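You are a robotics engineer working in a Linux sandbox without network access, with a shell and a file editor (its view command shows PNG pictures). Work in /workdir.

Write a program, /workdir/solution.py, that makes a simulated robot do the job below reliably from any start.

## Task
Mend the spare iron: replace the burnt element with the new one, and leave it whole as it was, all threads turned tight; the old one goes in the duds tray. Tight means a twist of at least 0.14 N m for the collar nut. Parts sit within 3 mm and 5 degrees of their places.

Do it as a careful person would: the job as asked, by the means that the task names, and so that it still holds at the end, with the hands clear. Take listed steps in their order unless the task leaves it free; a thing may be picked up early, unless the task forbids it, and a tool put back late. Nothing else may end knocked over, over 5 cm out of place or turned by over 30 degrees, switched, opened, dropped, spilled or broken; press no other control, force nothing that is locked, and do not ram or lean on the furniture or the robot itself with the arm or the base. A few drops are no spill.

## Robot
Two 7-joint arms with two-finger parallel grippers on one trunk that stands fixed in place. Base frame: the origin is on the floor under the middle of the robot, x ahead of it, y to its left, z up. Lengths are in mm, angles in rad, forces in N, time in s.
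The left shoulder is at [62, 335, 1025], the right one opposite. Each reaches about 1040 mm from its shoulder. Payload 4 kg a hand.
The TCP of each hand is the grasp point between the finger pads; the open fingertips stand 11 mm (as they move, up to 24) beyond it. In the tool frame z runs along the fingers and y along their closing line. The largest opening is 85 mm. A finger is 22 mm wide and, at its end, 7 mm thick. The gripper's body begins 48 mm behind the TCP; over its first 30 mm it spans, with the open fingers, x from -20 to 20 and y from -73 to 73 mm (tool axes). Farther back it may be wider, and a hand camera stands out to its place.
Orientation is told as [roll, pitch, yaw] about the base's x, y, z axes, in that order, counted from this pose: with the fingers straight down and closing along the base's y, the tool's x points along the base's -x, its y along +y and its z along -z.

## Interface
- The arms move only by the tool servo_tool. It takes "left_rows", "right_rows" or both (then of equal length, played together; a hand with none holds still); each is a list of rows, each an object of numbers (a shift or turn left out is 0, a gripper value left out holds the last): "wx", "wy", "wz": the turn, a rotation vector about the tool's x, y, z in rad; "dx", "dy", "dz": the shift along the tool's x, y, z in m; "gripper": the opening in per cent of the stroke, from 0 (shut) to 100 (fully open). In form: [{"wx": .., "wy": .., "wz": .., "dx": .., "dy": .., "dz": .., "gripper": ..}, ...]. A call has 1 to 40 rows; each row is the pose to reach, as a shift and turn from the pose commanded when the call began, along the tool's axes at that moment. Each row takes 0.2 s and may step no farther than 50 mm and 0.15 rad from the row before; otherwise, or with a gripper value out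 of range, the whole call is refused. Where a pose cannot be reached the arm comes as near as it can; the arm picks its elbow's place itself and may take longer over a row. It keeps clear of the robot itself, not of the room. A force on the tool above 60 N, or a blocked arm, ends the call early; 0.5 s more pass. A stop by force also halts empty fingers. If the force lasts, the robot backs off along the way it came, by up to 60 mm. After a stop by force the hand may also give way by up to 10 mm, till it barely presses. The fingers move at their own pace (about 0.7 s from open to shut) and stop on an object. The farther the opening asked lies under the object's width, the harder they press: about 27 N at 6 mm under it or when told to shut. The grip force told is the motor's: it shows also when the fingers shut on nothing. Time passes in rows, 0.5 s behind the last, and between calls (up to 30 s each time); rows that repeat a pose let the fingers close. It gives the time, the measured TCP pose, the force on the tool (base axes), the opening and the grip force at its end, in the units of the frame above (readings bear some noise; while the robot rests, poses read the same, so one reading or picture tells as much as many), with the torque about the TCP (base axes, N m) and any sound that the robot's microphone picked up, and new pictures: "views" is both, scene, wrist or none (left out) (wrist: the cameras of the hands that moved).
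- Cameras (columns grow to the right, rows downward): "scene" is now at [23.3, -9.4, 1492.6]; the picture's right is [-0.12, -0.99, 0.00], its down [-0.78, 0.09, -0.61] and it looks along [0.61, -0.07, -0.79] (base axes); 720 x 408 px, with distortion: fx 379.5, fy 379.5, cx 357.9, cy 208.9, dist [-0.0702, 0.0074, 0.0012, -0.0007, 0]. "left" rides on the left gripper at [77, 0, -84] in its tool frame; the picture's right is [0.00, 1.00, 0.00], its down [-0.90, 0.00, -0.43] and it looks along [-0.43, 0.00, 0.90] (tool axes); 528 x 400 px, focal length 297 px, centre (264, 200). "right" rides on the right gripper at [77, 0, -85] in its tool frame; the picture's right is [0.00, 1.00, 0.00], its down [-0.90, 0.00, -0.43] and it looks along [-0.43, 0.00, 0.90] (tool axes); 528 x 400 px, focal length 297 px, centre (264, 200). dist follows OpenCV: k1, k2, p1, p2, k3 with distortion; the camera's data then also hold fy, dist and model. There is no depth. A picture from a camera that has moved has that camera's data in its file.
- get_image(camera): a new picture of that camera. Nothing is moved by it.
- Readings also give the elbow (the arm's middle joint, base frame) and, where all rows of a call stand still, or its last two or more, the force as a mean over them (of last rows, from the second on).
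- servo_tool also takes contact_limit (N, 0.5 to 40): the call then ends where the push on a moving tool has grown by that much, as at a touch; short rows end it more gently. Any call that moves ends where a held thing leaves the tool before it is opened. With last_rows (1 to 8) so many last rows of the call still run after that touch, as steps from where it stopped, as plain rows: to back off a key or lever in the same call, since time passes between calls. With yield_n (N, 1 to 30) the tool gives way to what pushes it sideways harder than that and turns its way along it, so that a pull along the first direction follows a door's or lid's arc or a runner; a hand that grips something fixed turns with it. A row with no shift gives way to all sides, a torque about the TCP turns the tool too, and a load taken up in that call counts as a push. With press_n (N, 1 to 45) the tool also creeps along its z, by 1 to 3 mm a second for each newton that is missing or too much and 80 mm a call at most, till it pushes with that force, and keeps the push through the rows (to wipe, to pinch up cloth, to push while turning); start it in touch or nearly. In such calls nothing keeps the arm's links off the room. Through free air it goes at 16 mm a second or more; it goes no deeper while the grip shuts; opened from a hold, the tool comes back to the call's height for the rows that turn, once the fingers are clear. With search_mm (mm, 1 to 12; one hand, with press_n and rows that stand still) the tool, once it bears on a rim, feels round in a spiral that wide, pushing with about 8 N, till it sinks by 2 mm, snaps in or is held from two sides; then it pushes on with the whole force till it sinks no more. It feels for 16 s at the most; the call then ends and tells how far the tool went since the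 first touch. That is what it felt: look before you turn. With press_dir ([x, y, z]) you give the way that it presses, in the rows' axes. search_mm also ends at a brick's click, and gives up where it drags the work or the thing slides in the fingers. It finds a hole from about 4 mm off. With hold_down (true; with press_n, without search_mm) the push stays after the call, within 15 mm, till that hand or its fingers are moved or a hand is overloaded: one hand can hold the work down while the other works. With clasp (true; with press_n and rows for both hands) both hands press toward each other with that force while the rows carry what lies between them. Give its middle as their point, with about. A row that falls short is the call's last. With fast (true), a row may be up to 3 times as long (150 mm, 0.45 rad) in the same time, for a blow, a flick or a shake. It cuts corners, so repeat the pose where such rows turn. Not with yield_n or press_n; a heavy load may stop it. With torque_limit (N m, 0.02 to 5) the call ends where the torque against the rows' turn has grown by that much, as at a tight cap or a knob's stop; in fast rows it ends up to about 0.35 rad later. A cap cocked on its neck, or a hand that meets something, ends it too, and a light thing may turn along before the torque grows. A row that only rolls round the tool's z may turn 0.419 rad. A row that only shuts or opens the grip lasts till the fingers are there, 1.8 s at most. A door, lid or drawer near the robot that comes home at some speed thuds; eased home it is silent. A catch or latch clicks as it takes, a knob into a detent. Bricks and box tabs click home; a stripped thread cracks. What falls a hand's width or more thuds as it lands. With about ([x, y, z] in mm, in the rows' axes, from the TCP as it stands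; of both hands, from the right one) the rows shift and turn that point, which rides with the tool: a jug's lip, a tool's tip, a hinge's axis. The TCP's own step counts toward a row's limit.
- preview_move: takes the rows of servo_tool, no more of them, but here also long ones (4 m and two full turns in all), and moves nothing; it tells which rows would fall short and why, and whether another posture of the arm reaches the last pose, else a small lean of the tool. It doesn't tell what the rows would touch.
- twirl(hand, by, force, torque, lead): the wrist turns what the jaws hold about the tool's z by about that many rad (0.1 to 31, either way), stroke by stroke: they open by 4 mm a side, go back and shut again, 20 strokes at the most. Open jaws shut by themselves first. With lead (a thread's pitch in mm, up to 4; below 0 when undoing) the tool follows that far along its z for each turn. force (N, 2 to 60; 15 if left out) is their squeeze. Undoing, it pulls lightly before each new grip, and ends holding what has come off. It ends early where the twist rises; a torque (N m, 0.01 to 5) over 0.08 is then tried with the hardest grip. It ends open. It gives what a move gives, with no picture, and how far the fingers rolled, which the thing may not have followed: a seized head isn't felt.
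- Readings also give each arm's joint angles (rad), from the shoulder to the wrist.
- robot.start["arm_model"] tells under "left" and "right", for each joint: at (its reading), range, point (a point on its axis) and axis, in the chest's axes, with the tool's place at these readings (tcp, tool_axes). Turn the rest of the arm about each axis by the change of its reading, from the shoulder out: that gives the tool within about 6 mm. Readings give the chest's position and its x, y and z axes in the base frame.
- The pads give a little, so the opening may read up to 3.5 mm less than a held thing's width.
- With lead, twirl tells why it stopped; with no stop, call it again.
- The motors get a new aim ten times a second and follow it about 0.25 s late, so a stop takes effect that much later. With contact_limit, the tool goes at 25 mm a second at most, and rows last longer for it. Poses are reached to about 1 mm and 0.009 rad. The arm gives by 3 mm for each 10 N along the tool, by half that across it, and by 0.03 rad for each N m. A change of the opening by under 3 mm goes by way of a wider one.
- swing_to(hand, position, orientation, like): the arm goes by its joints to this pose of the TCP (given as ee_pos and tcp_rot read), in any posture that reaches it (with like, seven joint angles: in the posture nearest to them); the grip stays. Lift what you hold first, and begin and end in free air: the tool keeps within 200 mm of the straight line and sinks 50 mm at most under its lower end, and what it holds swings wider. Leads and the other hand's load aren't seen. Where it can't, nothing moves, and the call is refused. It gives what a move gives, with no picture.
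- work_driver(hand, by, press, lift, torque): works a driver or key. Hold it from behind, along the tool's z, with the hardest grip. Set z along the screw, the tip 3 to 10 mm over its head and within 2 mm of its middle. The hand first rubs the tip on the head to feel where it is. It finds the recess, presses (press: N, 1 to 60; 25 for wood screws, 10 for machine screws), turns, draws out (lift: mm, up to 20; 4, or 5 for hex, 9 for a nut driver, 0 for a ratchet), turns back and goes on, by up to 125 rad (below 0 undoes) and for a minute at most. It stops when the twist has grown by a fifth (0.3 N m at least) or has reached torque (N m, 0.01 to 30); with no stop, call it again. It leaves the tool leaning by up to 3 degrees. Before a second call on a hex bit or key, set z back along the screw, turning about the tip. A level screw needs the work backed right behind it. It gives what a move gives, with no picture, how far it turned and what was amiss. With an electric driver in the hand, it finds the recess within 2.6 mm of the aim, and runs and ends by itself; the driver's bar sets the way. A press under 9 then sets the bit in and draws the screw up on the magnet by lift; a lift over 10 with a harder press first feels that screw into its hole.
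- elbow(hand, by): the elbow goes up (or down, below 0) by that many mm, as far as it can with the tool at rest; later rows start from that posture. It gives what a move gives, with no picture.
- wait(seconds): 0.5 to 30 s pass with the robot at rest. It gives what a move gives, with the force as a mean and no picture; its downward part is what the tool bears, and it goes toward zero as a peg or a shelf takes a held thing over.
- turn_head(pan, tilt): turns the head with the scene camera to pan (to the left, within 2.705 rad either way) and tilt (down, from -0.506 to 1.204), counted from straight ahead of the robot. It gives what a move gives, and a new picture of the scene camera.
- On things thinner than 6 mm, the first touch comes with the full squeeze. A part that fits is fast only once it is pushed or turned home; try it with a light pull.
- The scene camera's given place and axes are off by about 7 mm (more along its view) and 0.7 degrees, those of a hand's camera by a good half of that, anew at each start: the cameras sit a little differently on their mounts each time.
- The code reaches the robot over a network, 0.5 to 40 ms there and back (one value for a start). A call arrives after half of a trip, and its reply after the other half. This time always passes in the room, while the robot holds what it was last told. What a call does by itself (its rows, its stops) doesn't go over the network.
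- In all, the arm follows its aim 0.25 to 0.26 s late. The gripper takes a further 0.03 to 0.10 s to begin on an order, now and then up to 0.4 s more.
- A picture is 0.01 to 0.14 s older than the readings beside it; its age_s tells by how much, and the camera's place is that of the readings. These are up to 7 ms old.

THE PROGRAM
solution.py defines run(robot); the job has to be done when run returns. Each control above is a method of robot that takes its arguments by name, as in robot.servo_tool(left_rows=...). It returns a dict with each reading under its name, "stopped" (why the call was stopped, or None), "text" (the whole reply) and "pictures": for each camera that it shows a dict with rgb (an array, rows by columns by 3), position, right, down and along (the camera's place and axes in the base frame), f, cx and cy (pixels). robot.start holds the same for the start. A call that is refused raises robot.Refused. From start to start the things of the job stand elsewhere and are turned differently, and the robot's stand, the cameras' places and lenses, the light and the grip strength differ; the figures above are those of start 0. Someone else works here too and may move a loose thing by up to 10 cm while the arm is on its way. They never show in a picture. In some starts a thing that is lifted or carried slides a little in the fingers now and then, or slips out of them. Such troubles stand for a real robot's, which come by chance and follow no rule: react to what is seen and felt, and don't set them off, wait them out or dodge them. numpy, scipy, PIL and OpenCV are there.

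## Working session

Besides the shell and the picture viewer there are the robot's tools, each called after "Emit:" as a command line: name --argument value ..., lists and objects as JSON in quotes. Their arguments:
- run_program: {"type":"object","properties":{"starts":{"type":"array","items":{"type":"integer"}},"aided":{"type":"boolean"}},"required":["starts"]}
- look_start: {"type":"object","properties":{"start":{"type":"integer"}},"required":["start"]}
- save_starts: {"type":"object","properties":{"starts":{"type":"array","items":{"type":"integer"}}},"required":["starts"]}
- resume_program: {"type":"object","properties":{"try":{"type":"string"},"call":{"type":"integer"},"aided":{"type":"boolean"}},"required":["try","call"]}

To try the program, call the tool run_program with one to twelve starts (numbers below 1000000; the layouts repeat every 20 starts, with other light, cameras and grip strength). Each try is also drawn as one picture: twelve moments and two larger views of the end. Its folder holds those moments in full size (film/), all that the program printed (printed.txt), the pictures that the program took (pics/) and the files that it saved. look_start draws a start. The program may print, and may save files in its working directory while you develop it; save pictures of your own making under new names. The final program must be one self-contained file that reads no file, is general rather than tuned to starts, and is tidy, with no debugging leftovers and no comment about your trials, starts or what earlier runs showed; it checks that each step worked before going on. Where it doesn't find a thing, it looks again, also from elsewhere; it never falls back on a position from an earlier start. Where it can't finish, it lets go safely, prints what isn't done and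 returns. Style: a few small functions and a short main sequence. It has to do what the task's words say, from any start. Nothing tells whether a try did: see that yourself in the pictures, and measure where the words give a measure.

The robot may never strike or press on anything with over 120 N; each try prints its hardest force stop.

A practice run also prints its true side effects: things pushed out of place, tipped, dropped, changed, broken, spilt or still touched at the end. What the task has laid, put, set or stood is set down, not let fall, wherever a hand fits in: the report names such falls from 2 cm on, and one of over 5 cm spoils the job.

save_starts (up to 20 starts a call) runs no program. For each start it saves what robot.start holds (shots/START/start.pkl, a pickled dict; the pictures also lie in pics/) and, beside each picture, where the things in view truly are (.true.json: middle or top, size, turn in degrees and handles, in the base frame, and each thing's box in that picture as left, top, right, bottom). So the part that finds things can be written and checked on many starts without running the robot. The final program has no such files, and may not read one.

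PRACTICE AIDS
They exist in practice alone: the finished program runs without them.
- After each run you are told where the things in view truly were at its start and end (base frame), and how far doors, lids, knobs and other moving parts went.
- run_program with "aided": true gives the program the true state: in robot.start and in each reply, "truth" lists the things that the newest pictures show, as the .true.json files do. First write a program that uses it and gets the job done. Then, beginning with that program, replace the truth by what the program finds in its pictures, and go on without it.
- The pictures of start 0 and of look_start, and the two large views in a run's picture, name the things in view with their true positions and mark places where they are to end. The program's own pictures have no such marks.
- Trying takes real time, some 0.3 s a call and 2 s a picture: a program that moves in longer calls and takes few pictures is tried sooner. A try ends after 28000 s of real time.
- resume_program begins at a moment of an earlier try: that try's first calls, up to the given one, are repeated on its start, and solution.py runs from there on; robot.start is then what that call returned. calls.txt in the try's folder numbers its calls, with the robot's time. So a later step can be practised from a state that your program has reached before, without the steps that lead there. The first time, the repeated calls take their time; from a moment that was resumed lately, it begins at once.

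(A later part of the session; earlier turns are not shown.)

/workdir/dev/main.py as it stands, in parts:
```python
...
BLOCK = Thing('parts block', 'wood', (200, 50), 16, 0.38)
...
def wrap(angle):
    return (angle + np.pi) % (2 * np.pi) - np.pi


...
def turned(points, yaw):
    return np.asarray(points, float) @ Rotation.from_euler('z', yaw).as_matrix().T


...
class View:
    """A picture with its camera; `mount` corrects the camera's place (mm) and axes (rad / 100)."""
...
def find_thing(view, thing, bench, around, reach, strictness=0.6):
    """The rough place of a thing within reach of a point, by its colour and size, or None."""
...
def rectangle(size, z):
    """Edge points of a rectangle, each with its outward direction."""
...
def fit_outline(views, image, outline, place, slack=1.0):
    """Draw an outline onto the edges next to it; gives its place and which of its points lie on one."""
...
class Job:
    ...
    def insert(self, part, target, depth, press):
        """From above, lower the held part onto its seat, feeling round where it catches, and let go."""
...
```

```bash
cd /workdir && python3 -c "
import json
for i in (1,21,6,26):
    T=json.load(open(f'shots/{i}/pics/000_scene.true.json'))['things']
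    print(i,[(t['name'],t.get('centre',t.get('top')),t.get('turn', t.get('yaw'))) for t in T if t['name'] in ('collar nut','iron parts block','duds')])
print(T[0]); print([t for t in T if t['name']=='iron parts block'])
"; grep -n "fit\|measure" runs/016_start46/log.txt | head -20
```

```text
1 [('collar nut', [450.0, -5.0, 913.0], -90.0), ('duds', [456.0, -151.0, 784.0], -96.0), ('iron parts block', [424.0, 101.0, 797.0], -85.0)]
21 [('collar nut', [450.0, -5.0, 913.0], -90.0), ('duds', [456.0, -151.0, 784.0], -96.0), ('iron parts block', [424.0, 101.0, 797.0], -85.0)]
6 [('collar nut', [450.0, -105.0, 913.0], -90.0), ('duds', [440.0, -259.0, 784.0], -70.0), ('iron parts block', [455.0, 16.0, 797.0], -85.0)]
26 [('collar nut', [450.0, -105.0, 913.0], -90.0), ('duds', [440.0, -259.0, 784.0], -70.0), ('iron parts block', [455.0, 16.0, 797.0], -85.0)]
{'name': 'hollow copper bit', 'centre': [450.0, -105.0, 964.0], 'size': [12.0, 12.0, 75.0], 'yaw': -90.0, 'tilt': 0, 'foot_top_z': [926.0, 1001.0], 'box': [353, 163, 357, 171]}
[{'name': 'iron parts block', 'centre': [455.0, 16.0, 797.0], 'size': [50.0, 200.0, 34.0], 'yaw': -85.0, 'tilt': 0, 'foot_top_z': [780.0, 814.0], 'box': [293, 191, 330, 263]}]
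4:[22]    fit [ 449.7  -105.19   -1.57] moved [0.7  0.81 0.  ] ends 202 sides 103 of 432
7:[27]    fit [ 449.69 -105.18   -1.57] moved [ 0.99 -1.99  0.  ] ends 203 sides 101 of 432
8:[27] measure_iron -> True [ 449.69 -105.18   -1.57] 779.9 [-5.85 -4.27  1.9  -0.66 -0.15 -0.41]
9:[30]    fit [4.554e+02 1.554e+01 8.000e-02] moved [-0.6  -2.46 -0.  ] ends 44 sides 196 of 242
13:[75]    fit [4.655e+02 1.668e+01 8.000e-02] moved [ 8.5   0.68 -0.  ] ends 20 sides 160 of 242
14:[78]    fit [4.6549e+02 1.6800e+01 8.0000e-02] moved [-0.01  0.12  0.  ] ends 0 sides 89 of 196
25:[103]    fit [4.658e+02 1.647e+01 8.000e-02] moved [ 8.3  -1.21  0.  ] ends 19 sides 152 of 242
26:[106]    fit [4.6578e+02 1.6720e+01 8.0000e-02] moved [-0.02  0.25 -0.  ] ends 0 sides 107 of 196
34:[130]    fit [ 4.3642e+02 -2.5829e+02  3.6000e-01] moved [-1.58 -0.29 -0.02] ends 43 sides 124 of 212
35:[133]    fit [ 4.3642e+02 -2.5827e+02  3.6000e-01] moved [-0.01  0.02  0.  ] ends 0 sides 126 of 126
39:[145]    fit [4.5657e+02 1.5520e+01 8.0000e-02] moved [-1.23 -1.95  0.  ] ends 43 sides 196 of 242
40:[148]    fit [4.5655e+02 1.5790e+01 8.0000e-02] moved [-0.02  0.26  0.  ] ends 0 sides 128 of 196
45:[170]    fit [4.5623e+02 1.5320e+01 8.0000e-02] moved [-1.34 -1.21  0.  ] ends 46 sides 196 of 242
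46:[173]    fit [4.5623e+02 1.5390e+01 8.0000e-02] moved [-0.01  0.07  0.  ] ends 0 sides 154 of 196
52:[198]    fit [4.5635e+02 1.5350e+01 8.0000e-02] moved [-0.88 -0.97  0.  ] ends 46 sides 196 of 242
53:[201]    fit [4.5635e+02 1.5330e+01 8.0000e-02] moved [ 0.   -0.02  0.  ] ends 0 sides 142 of 196
```

```bash
cd /workdir && cat > dev/t_v3.py <<'EOF'
import sys, glob, pickle, json,time,re,os; sys.path.insert(0,'dev')
from main import *
np.set_printoptions(linewidth=250,suppress=True,formatter={'float':lambda x:'%5.1f'%x})
# cache: mounts + coarse places
if not os.path.exists('dev/blk_cache.pkl'):
    C=[]
    for d in sorted(glob.glob('runs/01[46]_*')):
        n=int(d.split('start')[1])
        T={t['name']:t for t in json.load(open(f'shots/{n%20}/pics/000_scene.true.json'))['things']}
        if 'iron parts block' not in T: T={t['name']:t for t in json.load(open(f'shots/{n%20+20}/pics/000_scene.true.json'))['things']}
        b=T['iron parts block']
        L=[l for l in open(d+'/log.txt') if 'measure_iron -> True' in l]
        if not L: continue
        m=np.array(re.findall(r'\[([^\]]*)\]',L[-1])[-1].split(),float)
        for f in sorted(glob.glob(d+'/p*_left.pkl')):
            p=pickle.load(open(f,'rb'))['P']
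            if abs(p['position'][2]-1154)>5 or p['along'][2]<-.95 or p['along'][2]>-.85: continue
            a=p['position'][:2]+77*p['along'][:2]/np.linalg.norm(p['along'][:2])
            if np.linalg.norm(a-b['centre'][:2])>40: continue
            v=View(p,m); v.hidden[235:]=True; v.hidden[178:,225:303]=True
            r=find_thing(v,BLOCK,780,a,130)
            C.append(dict(f=f,m=m,r=r,true=np.r_[b['centre'][:2],np.radians(b['yaw']+90)],n=n))
    pickle.dump(C,open('dev/blk_cache.pkl','wb'))
C=pickle.load(open('dev/blk_cache.pkl','rb'))
def plain(v): return (v.rgb[...,0]-v.rgb[...,2])/np.percentile(v.rgb,80)
def err(q,t):
    e=turned(np.r_[q[:2]-t[:2],0],-t[2]); return np.r_[e[:2],100*wrap(2*(q[2]-t[2]))/2]
O=rectangle(BLOCK.size,796); ends=np.abs(O[:,3])>.5
for c in C:
    v=View(pickle.load(open(c['f'],'rb'))['P'],c['m']); v.hidden[235:]=True; v.hidden[178:,225:303]=True
    out=f"{c['n']:2d} {c['f'][-12:-9]} coarse{err(c['r'],c['true'])}"
    for feat in (plain,View.warmth):
        for slack0 in (1,2):
            q=c['r']
            if slack0>1: q,e=fit_outline([v],feat,O,q,slack0)
            q,e=fit_outline([v],feat,O,q)
            out+=f" |{err(q,c['true'])} {e[ends].sum():2d} {e[~ends].sum():3d}"
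    print(out)
EOF
python3 dev/t_v3.py
```

```text
 0 030 coarse[ -0.1   0.9  -0.3] |[  0.1  -0.4   0.6] 23 172 |[  0.1  -0.4   0.6] 23 172 |[  1.0   1.0   0.4] 23  92 |[  1.0   1.0   0.4] 23  92
 0 075 coarse[  0.6   1.0  -0.3] |[  0.1   0.1   0.7] 23 161 |[  0.1   0.1   0.7] 23 161 |[  1.0   1.4   0.5] 22  90 |[  1.0   1.4   0.5] 22  89
 0 078 coarse[ -0.9   0.3  -0.3] |[  0.1  -0.0   0.6] 23 148 |[  0.1  -0.0   0.6] 23 148 |[  1.3   0.6  -1.2] 23  65 |[  1.3   1.2   0.5] 23  79
 0 081 coarse[ -1.3   0.9  -0.3] |[  0.1  -0.1   0.6] 23 134 |[  0.1  -0.0   0.5] 23 134 |[  1.3   1.3   0.3] 23  71 |[  1.3   1.3   0.3] 23  71
 0 088 coarse[  1.0   1.5  -0.3] |[  0.3  -0.2   0.8] 23 170 |[  0.3  -0.2   0.8] 23 170 |[  1.3   1.1   0.5] 23  90 |[  1.3   1.1   0.5] 23  90
 0 114 coarse[  1.9   1.4  -0.3] |[  0.4  -0.1   0.8] 23 166 |[  0.4  -0.0   0.8] 23 166 |[  1.3   1.2   0.6] 23  83 |[  1.3   1.2   0.7] 23  83
 0 157 coarse[ -0.6   0.7  -0.3] |[ -0.4  -0.0   0.6] 23 157 |[ -0.4  -0.0   0.7] 23 157 |[  0.6   1.1   0.6] 22  82 |[  0.6   1.1   0.6] 22  83
 0 183 coarse[ -2.4  -1.2  -0.3] |[ -1.1  -0.2   0.8] 23 160 |[ -1.1  -0.2   0.9] 23 160 |[  0.1  -1.3   1.1] 23  83 |[  0.1  -1.3   1.1] 23  83
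 0 211 coarse[ -0.1   0.1  -0.3] |[ -0.7  -0.8   1.5] 23 165 |[ -0.7  -0.8   1.4] 23 165 |[  0.3   0.5   1.1] 23  85 |[  0.3   0.5   1.1] 23  85
 4 030 coarse[ -0.5  -0.3  -1.4] |[  0.2  -0.7   0.7] 23 162 |[  0.2  -0.7   0.7] 23 162 |[  1.3   0.7   0.3] 23  87 |[  1.3   0.7   0.5] 23  90
 4 075 coarse[  1.5  -0.7  -1.4] |[  0.3  -0.7   0.9] 23 151 |[  0.3  -0.7   0.9] 23 151 |[  1.3  -0.2  -0.9] 23  50 |[  1.4   0.6   0.7] 23  76
 4 101 coarse[  1.0   0.6  -1.4] |[  0.4  -0.8   0.7] 23 155 |[  0.4  -0.8   0.7] 23 155 |[  1.5   0.4   0.3] 23  78 |[  1.5   0.4   0.6] 23  78
 4 143 coarse[  1.8  -1.0  -1.4] |[  0.2  -0.8   0.8] 23 154 |[  0.2  -0.8   0.8] 23 154 |[  1.2  -0.4  -0.9] 23  59 |[  1.2   0.2   1.1] 23  77
 4 168 coarse[ -0.1   0.2  -1.4] |[  0.0  -1.3   1.2] 23 154 |[  0.0  -1.3   1.2] 23 154 |[  1.1  -0.5  -0.5] 23  63 |[  1.1  -0.6  -0.6] 23  62
 4 196 coarse[  0.3  -0.6  -1.4] |[ -0.4  -1.3   1.2] 23 154 |[ -0.4  -1.3   1.2] 23 154 |[  0.7  -0.5  -0.7] 23  67 |[  0.7  -0.5  -0.7] 23  67
41 030 coarse[ -0.5  -0.3  -0.8] |[  1.0  -0.8   0.7] 22 136 |[  1.0  -0.5   0.3] 23 140 |[  1.7  -0.7   1.0] 18 135 |[  1.7  -0.7   1.0] 18 134
41 075 coarse[  1.3  -0.8  -0.8] |[  0.7  -0.5   0.1] 23 162 |[  0.7  -0.5   0.1] 23 162 |[  1.3   0.1   0.0] 23  87 |[  1.2   0.1   0.1] 23  87
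41 101 coarse[  1.3   0.9  -0.8] |[  0.9  -0.5   0.2] 23 160 |[  0.9  -0.5   0.2] 23 160 |[  1.5   0.1   0.1] 23  94 |[  1.5   0.0   0.0] 23  93
41 143 coarse[  2.7   0.2  -0.8] |[  0.8  -1.0   0.7] 23 162 |[  0.8  -1.0   0.7] 23 162 |[  1.3  -0.5   0.4] 23 123 |[  1.3  -0.5   0.4] 23 123
41 169 coarse[  1.3  -1.8  -0.8] |[  0.7  -0.6   0.1] 23 162 |[  0.7  -0.6   0.1] 23 162 |[  1.3  -0.1   0.1] 23 122 |[  1.3  -0.1   0.1] 23 122
41 197 coarse[  1.9  -0.9  -0.8] |[  0.2  -1.1   0.4] 23 157 |[  0.2  -1.1   0.4] 23 157 |[  0.8  -0.9  -0.4] 23 106 |[  0.8  -1.7   0.6] 23  81
42 030 coarse[ -1.0   0.3  -0.1] |[ -0.1   0.0  -0.2] 23 158 |[ -0.1   0.0  -0.2] 23 158 |[  0.8   1.4  -0.6] 23  99 |[  0.8   1.4  -0.6] 23  99
42 075 coarse[  0.8   0.9  -0.1] |[ -0.1   0.2  -0.2] 23 158 |[ -0.1   0.2  -0.2] 23 158 |[  0.8   1.4  -0.4] 23  89 |[  0.8  -1.0   0.1] 23 127
42 101 coarse[ -0.1  -0.2  -0.1] |[ -0.2   0.2  -0.3] 23 156 |[ -0.2   0.2  -0.3] 23 156 |[  0.7  -0.9  -0.1] 23 103 |[  0.7  -0.9  -0.1] 23 103
42 143 coarse[ -0.2   0.9  -0.1] |[ -1.2  -0.3   0.0] 23 154 |[ -1.2  -0.3   0.0] 23 154 |[ -0.3   1.0  -0.4] 23  88 |[ -0.3   1.0  -0.4] 23  88
42 169 coarse[ -0.4  -0.0  -0.1] |[ -1.0  -0.3   0.2] 23 156 |[ -1.0  -0.3   0.2] 23 156 |[ -0.1   0.9  -0.1] 23  82 |[ -0.1  -1.5   0.4] 23 113
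42 202 coarse[  1.7  -0.1  -0.1] |[  0.6  -1.4   0.8] 23 156 |[  0.6  -1.4   0.7] 23 156 |[  1.5  -0.2   0.4] 23  86 |[  1.5  -0.2   0.4] 23  86
43 030 coarse[  0.9   1.1  -2.8] |[ -1.3   0.1   0.0] 23 141 |[ -1.3   0.1  -0.0] 23 140 |[ -1.4   0.3   0.5] 11 118 |[  0.0   0.4   0.4] 14 121
43 034 coarse[ -0.0  -1.0   2.2] |[ -1.4  -0.3  -0.5] 23 137 |[ -1.4  -0.3  -0.5] 23 137 |[ -1.6  -0.4   0.6] 23 118 |[ -1.6  -0.4   0.6] 23 118
43 038 coarse[ -0.0  -1.0   2.2] |[ -1.2  -0.6   0.3] 23 132 |[ -1.2  -0.6   0.2] 23 131 |[  0.1  -0.3   0.8] 18 121 |[  0.1  -0.3   0.8] 18 120
43 042 coarse[ -0.0  -1.0   2.2] |[ -1.4  -0.4  -0.5] 23 134 |[ -1.4  -0.4  -0.5] 23 138 |[ -1.6  -0.5   0.6] 23 120 |[ -1.6  -0.4   0.7] 23 120
43 046 coarse[ -0.0  -1.0   2.2] |[ -1.3  -0.6   0.0] 23 131 |[ -1.4  -0.6   0.0] 23 131 |[ -1.5  -0.4   0.7] 16 117 |[ -1.5  -0.4   0.7] 16 116
45 030 coarse[  0.6   1.2  -1.8] |[ -0.5   0.5   0.5] 23 169 |[ -0.5   0.5   0.5] 23 169 |[  0.7   1.8   0.4] 23 132 |[  0.7   1.8   0.4] 23 132
45 075 coarse[  0.9   1.4  -1.8] |[ -0.5   0.3   0.7] 23 165 |[ -0.5   0.3   0.7] 23 165 |[  0.7   1.7   0.4] 23 144 |[  0.7   1.7   0.4] 23 144
45 101 coarse[ -0.9   1.8  -1.8] |[ -0.3   0.5   0.6] 23 166 |[ -0.2   0.5   0.6] 23 166 |[  1.0   2.0   0.4] 23 138 |[  1.0   2.0   0.4] 23 138
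45 143 coarse[  0.1   1.2  -1.8] |[  0.1   0.4   0.7] 23 162 |[  0.1   0.4   0.7] 23 162 |[  1.4   0.9  -1.2] 23  87 |[  1.4  -1.1   1.0] 23 139
45 168 coarse[  0.5  -0.4   3.2] |[  0.1   0.4   0.5] 23 164 |[  0.1   0.4   0.5] 23 164 |[  1.4  -0.3   2.6] 23  89 |[  1.4  -0.3   2.5] 23  91
45 196 coarse[  0.3   1.8  -1.8] |[  0.6   0.5   0.4] 23 166 |[  0.6   0.5   0.4] 23 166 |[  1.8   0.8  -1.9] 23  92 |[  1.9  -0.9   0.6] 23 150
46 030 coarse[  2.9   0.9  -0.8] |[  0.5  -0.5  -0.9] 23 157 |[  0.5  -0.5  -0.9] 23 157 |[  1.6   0.9  -1.2] 23  87 |[  1.6   0.9  -1.2] 23  87
46 075 coarse[ -0.5  -1.6  -0.8] |[  0.2  -0.2  -0.9] 23 157 |[  0.2  -0.2  -0.9] 23 157 |[  1.4  -1.4  -0.7] 23  95 |[  1.4  -1.4  -0.7] 23  95
46 103 coarse[  3.2  -0.1  -0.8] |[  2.9  -0.4  -0.6] 23 150 |[  2.9  -0.4  -0.7] 23 150 |[  4.1   1.0  -1.0] 23  76 |[  4.0   0.9  -1.0] 23  76
46 145 coarse[  2.3   0.2  -0.8] |[  1.7  -0.6  -0.8] 23 148 |[  1.7  -0.6  -0.8] 23 148 |[  2.8   0.6  -0.9] 23  73 |[  2.8   0.6  -0.9] 23  73
46 170 coarse[  2.4  -1.7  -0.8] |[  1.3  -0.8  -0.4] 23 158 |[  1.2  -0.8  -0.4] 23 158 |[  2.4  -2.0  -0.2] 23  94 |[  2.4  -2.0  -0.2] 23  93
46 198 coarse[  2.0  -1.8  -0.8] |[  1.8  -0.8  -0.4] 23 158 |[  1.8  -0.8  -0.4] 23 158 |[  2.9  -1.9  -0.1] 23  88 |[  2.9  -1.9  -0.1] 23  89
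47 030 coarse[  2.5   0.5  -1.5] |[ -0.3   0.1  -0.8] 23 136 |[ -0.3   0.1  -0.8] 23 136 |[  0.5   0.9  -1.0] 22 105 |[  0.5   0.9  -1.0] 22 105
47 075 coarse[  2.1   1.0  -1.5] |[ -0.1   0.3  -0.7] 23 156 |[ -0.1   0.3  -0.7] 23 156 |[  0.8   1.2  -1.0] 23  74 |[  0.8  -0.6  -0.5] 23  79
47 101 coarse[ -2.8   0.9  -1.5] |[ -1.3   0.9  -0.7] 23 158 |[ -1.3   0.9  -0.7] 23 158 |[ -0.4   1.7  -0.9] 22  77 |[ -0.5   0.0  -0.4] 22  82
47 143 coarse[ -1.3   0.3  -1.5] |[ -1.0   0.7  -0.6] 23 157 |[ -1.0   0.6  -0.6] 23 158 |[ -0.3  -0.2  -0.5] 22  80 |[ -0.3  -0.2  -0.5] 22  80
47 184 coarse[ -0.2  -1.3   3.5] |[ -0.8  -0.0   0.0] 23 152 |[ -0.8  -0.0   0.0] 23 152 |[ -0.1  -0.4   1.0] 23  85 |[ -0.1  -0.4   1.1] 23  87
47 217 coarse[  2.5   1.4  -1.5] |[ -0.3   0.7  -0.4] 23 146 |[ -0.3   0.7  -0.3] 23 146 |[  0.7   1.5  -0.7] 22  94 |[  0.7   1.5  -0.7] 22  93
48 033 coarse[ -1.1   0.6   1.4] |[  0.4   0.6  -1.3] 23 160 |[  0.4   0.6  -1.3] 23 160 |[  1.4   1.6  -1.3] 23 144 |[  1.4   1.6  -1.3] 23 146
48 036 coarse[ -0.7   0.9  -3.6] |[  0.3  -0.3  -0.9] 23 163 |[  0.3  -0.3  -0.9] 23 163 |[  1.3   0.3  -2.7] 23  66 |[  1.3   1.0  -1.1] 23  86
48 081 coarse[  0.5  -0.5   1.4] |[ -0.0   0.0  -0.8] 23 156 |[ -0.0   0.0  -0.8] 23 156 |[  0.9  -0.4   1.0] 23 103 |[  0.9   1.3  -1.1] 23 117
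48 107 coarse[  0.7  -0.5   1.4] |[ -0.1   0.4  -1.1] 23 161 |[ -0.1   0.4  -1.1] 23 161 |[  0.8   1.2  -1.5] 23 144 |[  0.8   1.2  -1.5] 23 142
48 152 coarse[  1.6   1.2  -3.6] |[ -0.1   0.2  -1.0] 23 164 |[ -0.1   0.2  -0.9] 23 164 |[  0.9   1.5  -1.2] 23 101 |[  0.9   1.5  -1.3] 23 101
48 177 coarse[  0.9   0.9  -3.6] |[  0.6  -0.2  -1.0] 23 162 |[  0.5  -0.2  -1.0] 23 162 |[  1.5   1.0  -1.4] 23 102 |[  1.5   1.0  -1.4] 23 101
48 205 coarse[  1.1   0.7  -3.6] |[  0.6  -0.2  -1.1] 23 162 |[  0.6  -0.2  -1.1] 23 162 |[  1.5   1.0  -1.3] 23  95 |[  1.5   1.0  -1.4] 23  95
49 077 coarse[  1.4  -0.3  -1.4] |[ -0.2   0.2   0.6] 23 172 |[ -0.2   0.2   0.5] 23 172 |[  0.9  -1.0   0.7] 23 162 |[  0.9  -1.0   0.7] 23 162
49 122 coarse[  0.9   0.2  -1.4] |[ -0.5   0.2   0.7] 23 159 |[ -0.5   0.2   0.7] 23 159 |[  0.5  -1.1   0.9] 22 150 |[  0.5  -1.1   0.9] 22 150
49 148 coarse[ -0.4   0.4  -1.4] |[ -0.2  -0.0   0.6] 23 162 |[ -0.2  -0.1   0.6] 23 162 |[  0.3   0.5  -1.3] 23 113 |[  0.3   0.6  -1.3] 23 111
49 190 coarse[ -1.3  -1.9   3.6] |[ -0.5  -0.4   1.0] 23 160 |[ -0.5  -0.4   1.0] 23 160 |[  0.4  -1.6   1.3] 23 137 |[  0.4  -1.6   1.3] 23 135
49 215 coarse[ -1.4   0.7  -1.4] |[ -0.3  -0.3   1.0] 23 166 |[ -0.3  -0.3   1.0] 23 166 |[  0.7  -0.2  -0.8] 23 107 |[  0.7  -0.1  -0.8] 23 109
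49 243 coarse[  0.9  -0.8   3.6] |[ -0.7  -0.3   1.1] 23 164 |[ -0.6  -0.3   1.1] 23 164 |[  0.2  -1.0   3.3] 14 109 |[  0.4  -1.6   1.4] 16 133
50 077 coarse[ -1.0   0.1  -0.3] |[  0.2  -0.5  -0.5] 23 148 |[  0.2  -0.5  -0.5] 23 148 |[  1.2  -0.3  -0.1] 18 132 |[  1.2  -0.3  -0.1] 18 131
50 122 coarse[ -0.3  -0.6  -0.3] |[  0.7   0.1  -1.0] 23 161 |[  0.7   0.1  -1.0] 23 161 |[  1.5   0.8  -0.8] 23 146 |[  1.5   0.8  -0.9] 23 146
50 148 coarse[  0.3   0.2  -0.3] |[  0.2  -0.5  -0.8] 23 154 |[  0.2  -0.5  -0.8] 23 154 |[  1.1  -0.1  -0.5] 23 136 |[  1.1  -0.1  -0.5] 23 136
50 171 coarse[ -0.4  -1.5  -0.3] |[ -1.9  -0.8  -0.3] 23 150 |[ -1.9  -0.8  -0.3] 23 151 |[ -1.0  -0.1  -0.4] 18 137 |[ -1.0  -0.1  -0.4] 18 138
50 194 coarse[ -5.7   1.9   4.7] |[ -6.4   0.9   4.1] 23 152 |[ -6.4   0.9   4.1] 23 152 |[ -5.5   1.9   3.8] 23 113 |[ -5.5   1.9   3.8] 23 113
51 039 coarse[ -0.7   1.1   0.1] |[ -0.3  -0.1  -0.5] 23 157 |[ -0.3  -0.1  -0.5] 23 157 |[  0.7   1.2  -0.9] 23 103 |[  0.7   1.2  -0.9] 23 103
51 084 coarse[ -0.3  -0.9   0.1] |[ -0.5  -0.2  -0.4] 23 159 |[ -0.5  -0.2  -0.4] 23 159 |[  0.5  -1.4  -0.2] 23 114 |[  0.5  -1.4  -0.2] 23 114
51 110 coarse[ -0.2  -0.5   0.1] |[ -0.4  -0.2  -0.4] 23 158 |[ -0.4  -0.1  -0.4] 23 158 |[  0.6  -1.3  -0.2] 23 110 |[  0.6  -1.3  -0.2] 23 109
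51 152 coarse[ -0.8  -1.1   0.1] |[ -0.2  -0.4  -0.4] 23 158 |[ -0.2  -0.4  -0.4] 23 158 |[  0.8  -1.5  -0.3] 23 105 |[  0.8  -1.5  -0.3] 23 104
51 178 coarse[  0.6  -0.2   0.1] |[ -0.4  -0.3  -0.3] 23 156 |[ -0.4  -0.3  -0.3] 23 156 |[  0.5   0.9  -0.4] 23 101 |[  0.5  -1.4  -0.1] 23 106
51 211 coarse[  0.7  -0.2   0.1] |[ -0.3  -0.3  -0.2] 23 161 |[ -0.3  -0.3  -0.2] 23 161 |[  0.6  -1.4  -0.1] 23 118 |[  0.6  -1.4  -0.1] 23 118
```

```bash
cd /workdir && cut -c1-230 runs/016_start50/log.txt; grep -h -o "heard[^|]*" runs/01[46]*/log.txt | sed 's/[0-9.]\+/N/g' | sort | uniq -c | sort -rn | head
```

```text
[1] look_round iron's stand -> [455.   -97.    -1.57]
[2] look_round parts block -> [ 4.46e+02  6.80e+01 -2.00e-02]
[3] look_round duds tray -> [ 4.13e+02 -2.59e+02 -2.00e-02]
[22]    fit [ 444.58 -102.51   -1.57] moved [1.58 0.49 0.  ] ends 90 sides 42 of 432
[22] measure_iron -> False [ 444.58 -102.51   -1.57] 780.25 [-0.89 -0.8   5.8   0.26  0.31 -0.36]
[43]    fit [ 450.47 -105.31   -1.57] moved [ 4.89 -0.81  0.  ] ends 229 sides 103 of 432
[47] t=73.8 l [ 450.9 -105.8  952.8] w 50.4 stopped in row 16 (left hand): the force on the tool changed by as much as was asked
[48] touch_tip -> 1000.8
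[48]    fit [ 444.89 -105.72   -1.57] moved [1.42 0.59 0.  ] ends 70 sides 56 of 432
[48] measure_iron -> False [ 444.89 -105.72   -1.57] 779.8 [-1.06 -1.58  4.24  0.03  0.38 -0.75]
[69]    fit [ 450.05 -105.19   -1.57] moved [ 4.16 -0.46  0.  ] ends 175 sides 94 of 432
[73] t=115.6 l [ 450.1 -105.8  952.8] w 50.4 stopped in row 14 (left hand): the force on the tool changed by as much as was asked
[74] touch_tip -> 1000.8
[74]    fit [ 450.23 -105.17   -1.57] moved [4.18 1.02 0.  ] ends 196 sides 102 of 432
[74] measure_iron -> True [ 450.23 -105.17   -1.57] 779.79 [-0.88 -1.25  5.09  0.13  0.27 -0.31]
[77]    fit [ 4.4241e+02  6.0420e+01 -3.0000e-02] moved [ 1.41 -2.58 -0.  ] ends 43 sides 192 of 242
[77] survey -> None [ 4.41e+02  6.30e+01 -2.00e-02] [ 4.13e+02 -2.59e+02 -2.00e-02]
[109] undo_nut -> None
[119] take barrel -> True 17.6 85.1
[122]    fit [ 4.4265e+02  6.0810e+01 -3.0000e-02] moved [ 0.65 -3.19 -0.  ] ends 23 sides 162 of 242
[125]    fit [ 4.4265e+02  6.0670e+01 -2.0000e-02] moved [-0.   -0.15  0.  ] ends 0 sides 100 of 196
[125] approach parts block -> [442.65  60.81 909.79   3.12   0.  ]
[132] t=245.6 l [442.1  60.9 843.2] w 17.6 stopped in row 4 (left hand): the force on the tool changed by as much as was asked
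[133] t=247.2 l [442.6  60.2 843.1] w 17.6 stopped in row 6 (left hand): the force on the tool changed by as much as was asked
[135] insert barrel -> True
[143] t=260.7 l [ 450.7 -105.3  960.4] w 11.8 heard: pop
[145] take bit -> True 11.6 85.1
[148]    fit [ 4.4225e+02  6.0240e+01 -3.0000e-02] moved [-1.4  -1.58 -0.01] ends 23 sides 159 of 242
[151]    fit [ 4.4226e+02  6.0580e+01 -2.0000e-02] moved [0.01 0.34 0.  ] ends 0 sides 104 of 196
[151] approach parts block -> [402.26  61.28 909.79   3.12   0.  ]
[158] t=278.6 l [401.8  60.7 837.6] w 11.6 stopped in row 3 (left hand): the force on the tool changed by as much as was asked
[159] t=295.7 l [401.5  60.7 837.4] w 11.6 went: [-0.3, -0.1, -0.2]
[160] t=296.7 l [401.1  61.2 837.3] w 11.6 stopped in row 2 (left hand): the force on the tool changed by as much as was asked
[161] t=313.6 l [400.9  61.  837.2] w 11.6 went: [0.1, -0.2, -0.1]
[162] t=314.5 l [400.4  60.7 837.2] w 11.6 stopped in row 2 (left hand): the force on the tool changed by as much as was asked
[163] t=331.6 l [400.4  61.  837.1] w 11.6 went: [0.0, 0.0, -0.1]
[164] t=332.6 l [399.6  62.1 837.1] w 11.6 stopped in row 2 (left hand): the force on the tool changed by as much as was asked
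[165] t=349.7 l [399.8  61.6 837. ] w 11.6 went: [0.0, -0.6, -0.1]
[166] t=350.7 l [399.4  61.1 837.1] w 11.6 stopped in row 2 (left hand): the force on the tool changed by as much as was asked
[167] t=367.6 l [399.7  60.5 837.1] w 11.6 went: [0.5, -0.1, -0.1]
[168] insert bit -> False
[171]    fit [ 4.4018e+02  6.0050e+01 -2.0000e-02] moved [-0.07 -1.19  0.  ] ends 23 sides 155 of 242
[174]    fit [ 4.4018e+02  6.0260e+01 -2.0000e-02] moved [ 0.    0.21 -0.  ] ends 0 sides 102 of 196
[174] approach parts block -> [400.19  60.87 909.79   3.12   0.  ]
[181] t=383.7 l [400.9  61.6 836.8] w 11.6 stopped in row 3 (left hand): the force on the tool changed by as much as was asked
[182] t=400.6 l [400.7  61.5 836.7] w 11.6 went: [-0.1, 0.0, 0.0]
[183] t=401.6 l [400.3  61.7 836.9] w 11.6 stopped in row 2 (left hand): the force on the tool changed by as much as was asked
[184] t=418.7 l [399.9  62.2 836.8] w 11.6 went: [0.0, -0.2, -0.1]
[185] t=419.6 l [399.6  62.7 836.7] w 11.6 stopped in row 2 (left hand): the force on the tool changed by as much as was asked
[186] t=436.7 l [399.6  62.3 836.5] w 11.6 went: [-0.1, 0.0, -0.1]
[187] t=437.6 l [399.3  62.6 836.5] w 11.6 stopped in row 2 (left hand): the force on the tool changed by as much as was asked
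[188] t=454.8 l [397.   62.2 836.5] w 11.6 went: [-2.1, -0.6, -0.1]
[189] t=455.8 l [396.9  62.8 836.5] w 11.6 stopped in row 2 (left hand): the force on the tool changed by as much as was asked
[190] t=472.7 l [397.1  62.4 836.4] w 11.6 went: [0.2, -0.5, -0.1]
[191] insert bit -> False
[194]    fit [4.3561e+02 6.1920e+01 2.0000e-02] moved [ 0.43 -2.13 -0.01] ends 23 sides 153 of 242
[197]    fit [4.3562e+02 6.1770e+01 2.0000e-02] moved [ 0.   -0.15  0.  ] ends 0 sides 102 of 196
[197] approach parts block -> [395.62  61.02 909.79   3.16   0.  ]
[204] t=488.9 l [396.2  61.  837.2] w 11.6 stopped in row 3 (left hand): the force on the tool changed by as much as was asked
[205] t=506.0 l [396.6  60.2 836.8] w 11.6 went: [0.4, -0.4, -0.1]
[206] t=506.9 l [396.3  60.3 836.8] w 11.6 stopped in row 2 (left hand): the force on the tool changed by as much as was asked
[207] t=524.0 l [397.1  59.7 837. ] w 11.6 went: [0.4, -0.4, -0.1]
[208] t=525.0 l [396.   60.1 836.8] w 11.6 stopped in row 2 (left hand): the force on the tool changed by as much as was asked
[209] t=542.2 l [395.8  59.8 836.7] w 11.6 went: [-1.0, -0.4, 0.0]
[210] t=543.2 l [395.5  59.9 836.9] w 11.6 stopped in row 3 (left hand): the force on the tool changed by as much as was asked
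[211] t=560.3 l [394.9  59.5 836.8] w 11.6 went: [-0.2, -0.6, -0.1]
[212] t=561.3 l [394.5  59.5 836.9] w 11.6 stopped in row 2 (left hand): the force on the tool changed by as much as was asked
[213] t=578.2 l [394.5  58.7 836.7] w 11.6 went: [0.1, -0.7, -0.1]
[214] insert bit -> False
[215] t=584.2 l [ 412.3 -210.1 1065. ] w 11.6 left hand out of reach, approached as far as the arm can: row 17 (row 17: joint 4, 6 at its end (1 is at the shoulder); short by 20.0 mm and 0.0 rad)
[216] t=585.2 l [ 412.1 -212.  1065.4] w 11.6 left hand out of reach, approached as far as the arm can: row 1 (row 1: joint 4, 6 at its end (1 is at the shoulder); short by 21.0 mm and 0.017 rad)
[217] t=586.1 l [ 412.4 -211.1 1069. ] w 11.6 left hand out of reach, approached as far as the arm can: row 2 (row 2: joint 4, 6 at its end (1 is at the shoulder); short by 25.0 mm and 0.017 rad)
[218] t=587.0 l [ 411.6 -212.9 1068.6] w 11.6 left hand out of reach, approached as far as the arm can: row 1 (row 1: joint 4, 6 at its end (1 is at the shoulder); short by 23.0 mm and 0.017 rad)
[219] t=588.0 l [ 412.  -212.4 1068.4] w 11.6 left hand out of reach, approached as far as the arm can: row 2 (row 2: joint 4, 6 at its end (1 is at the shoulder); short by 24.0 mm and 0.017 rad)
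[220] t=589.0 l [ 411.2 -214.1 1068. ] w 11.6 left hand out of reach, approached as far as the arm can: row 1 (row 1: joint 4, 6 at its end (1 is at the shoulder); short by 21.0 mm and 0.017 rad)
     33 heard: pop
     24 heard: snap 
     11 heard: snap
      3 heard: pop 
      1 heard: thud
```

```bash
cd /workdir && sed -n '/discard_element/,$p' runs/016_start48/log.txt | grep -v "fit \[" | cut -c1-250
```

```text
[149] discard_element -> None
[155] approach parts block -> [448.96 159.78 909.9    3.1    0.  ]
[164] take element -> True 6.5 22.6
[171] t=295.0 l [549.7  44.8 954.9] w 6.5 stopped in row 3 (left hand): the force on the tool changed by as much as was asked
[172] t=296.7 l [549.7  44.8 953.7] w 6.5 heard: snap
[174] insert element -> True
[180] approach parts block -> [489.55 157.55 909.9    3.1    0.  ]
[189] take bit -> True 11.9 22.6
[196] t=324.9 l [549.9  45.  988.1] w 11.9 heard: pop
[199] t=329.1 l [549.8  44.6 961.7] w 11.9 heard: snap | stopped in row 4 (left hand): the force on the tool changed by as much as was asked
[202] insert bit -> True
[208] approach parts block -> [529.62 155.75 909.9    3.1    0.  ]
[217] take barrel -> True 17.8 22.6
[231] t=368.2 l [550.5  44.9 960. ] w 17.8 stopped in row 4 (left hand): the force on the tool changed by as much as was asked
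[234] insert barrel -> True
[263] t=453.4 l [546.6  51.5 924.7] w 31.0 stopped in row 17 (left hand): the torque grew by the amount asked
[264]    twist [-0.01  0.02  0.18] [ 0.4  0.1 -0.8]
[265]    twist [ 0.02 -0.01  0.2 ] [-2.   1.5  0.6]
[266]    twist [-0.02  0.01  0.18] [-0.7  0.9 -0.1]
[267]    twist [-0.05 -0.01  0.25] [-0.8  1.  -0.1]
[268]    twist [ 0.07 -0.07  0.21] [-0.2  0.  -0.7]
[269]    twist [ 0.01 -0.04  0.2 ] [ 0.6 -1.3  0. ]
[270]    twist [0.02 0.04 0.19] [ 0.2 -1.4  0.3]
[271]    twist [0.   0.03 0.24] [-0.3 -1.5  0.4]
[272]    twist [0.04 0.   0.18] [-0.5 -0.6  0.7]
[273]    twist [-0.02 -0.01  0.19] [-0.4  0.  -0.2]
[273] cinch -> False
[277] t=471.6 l [545.3  39.6 925.4] w 30.7 stopped in row 2 (left hand): the torque grew by the amount asked
[278]    twist [-0.03 -0.02  0.31] [-0.6  2.6  2.3]
[279]    twist [ 0.03 -0.06  0.3 ] [-0.7  0.7  2.3]
[280]    twist [ 0.03 -0.04  0.28] [1.2 1.1 3.9]
[281]    twist [ 0.02 -0.02  0.26] [0.6 1.4 2.9]
[281] cinch -> True
[284] run_nut_down -> True
[288] t=489.6 l [549.9  44.7 952.8] w 49.8 stopped in row 16 (left hand): the force on the tool changed by as much as was asked
[289] touch_tip -> 1000.8
```

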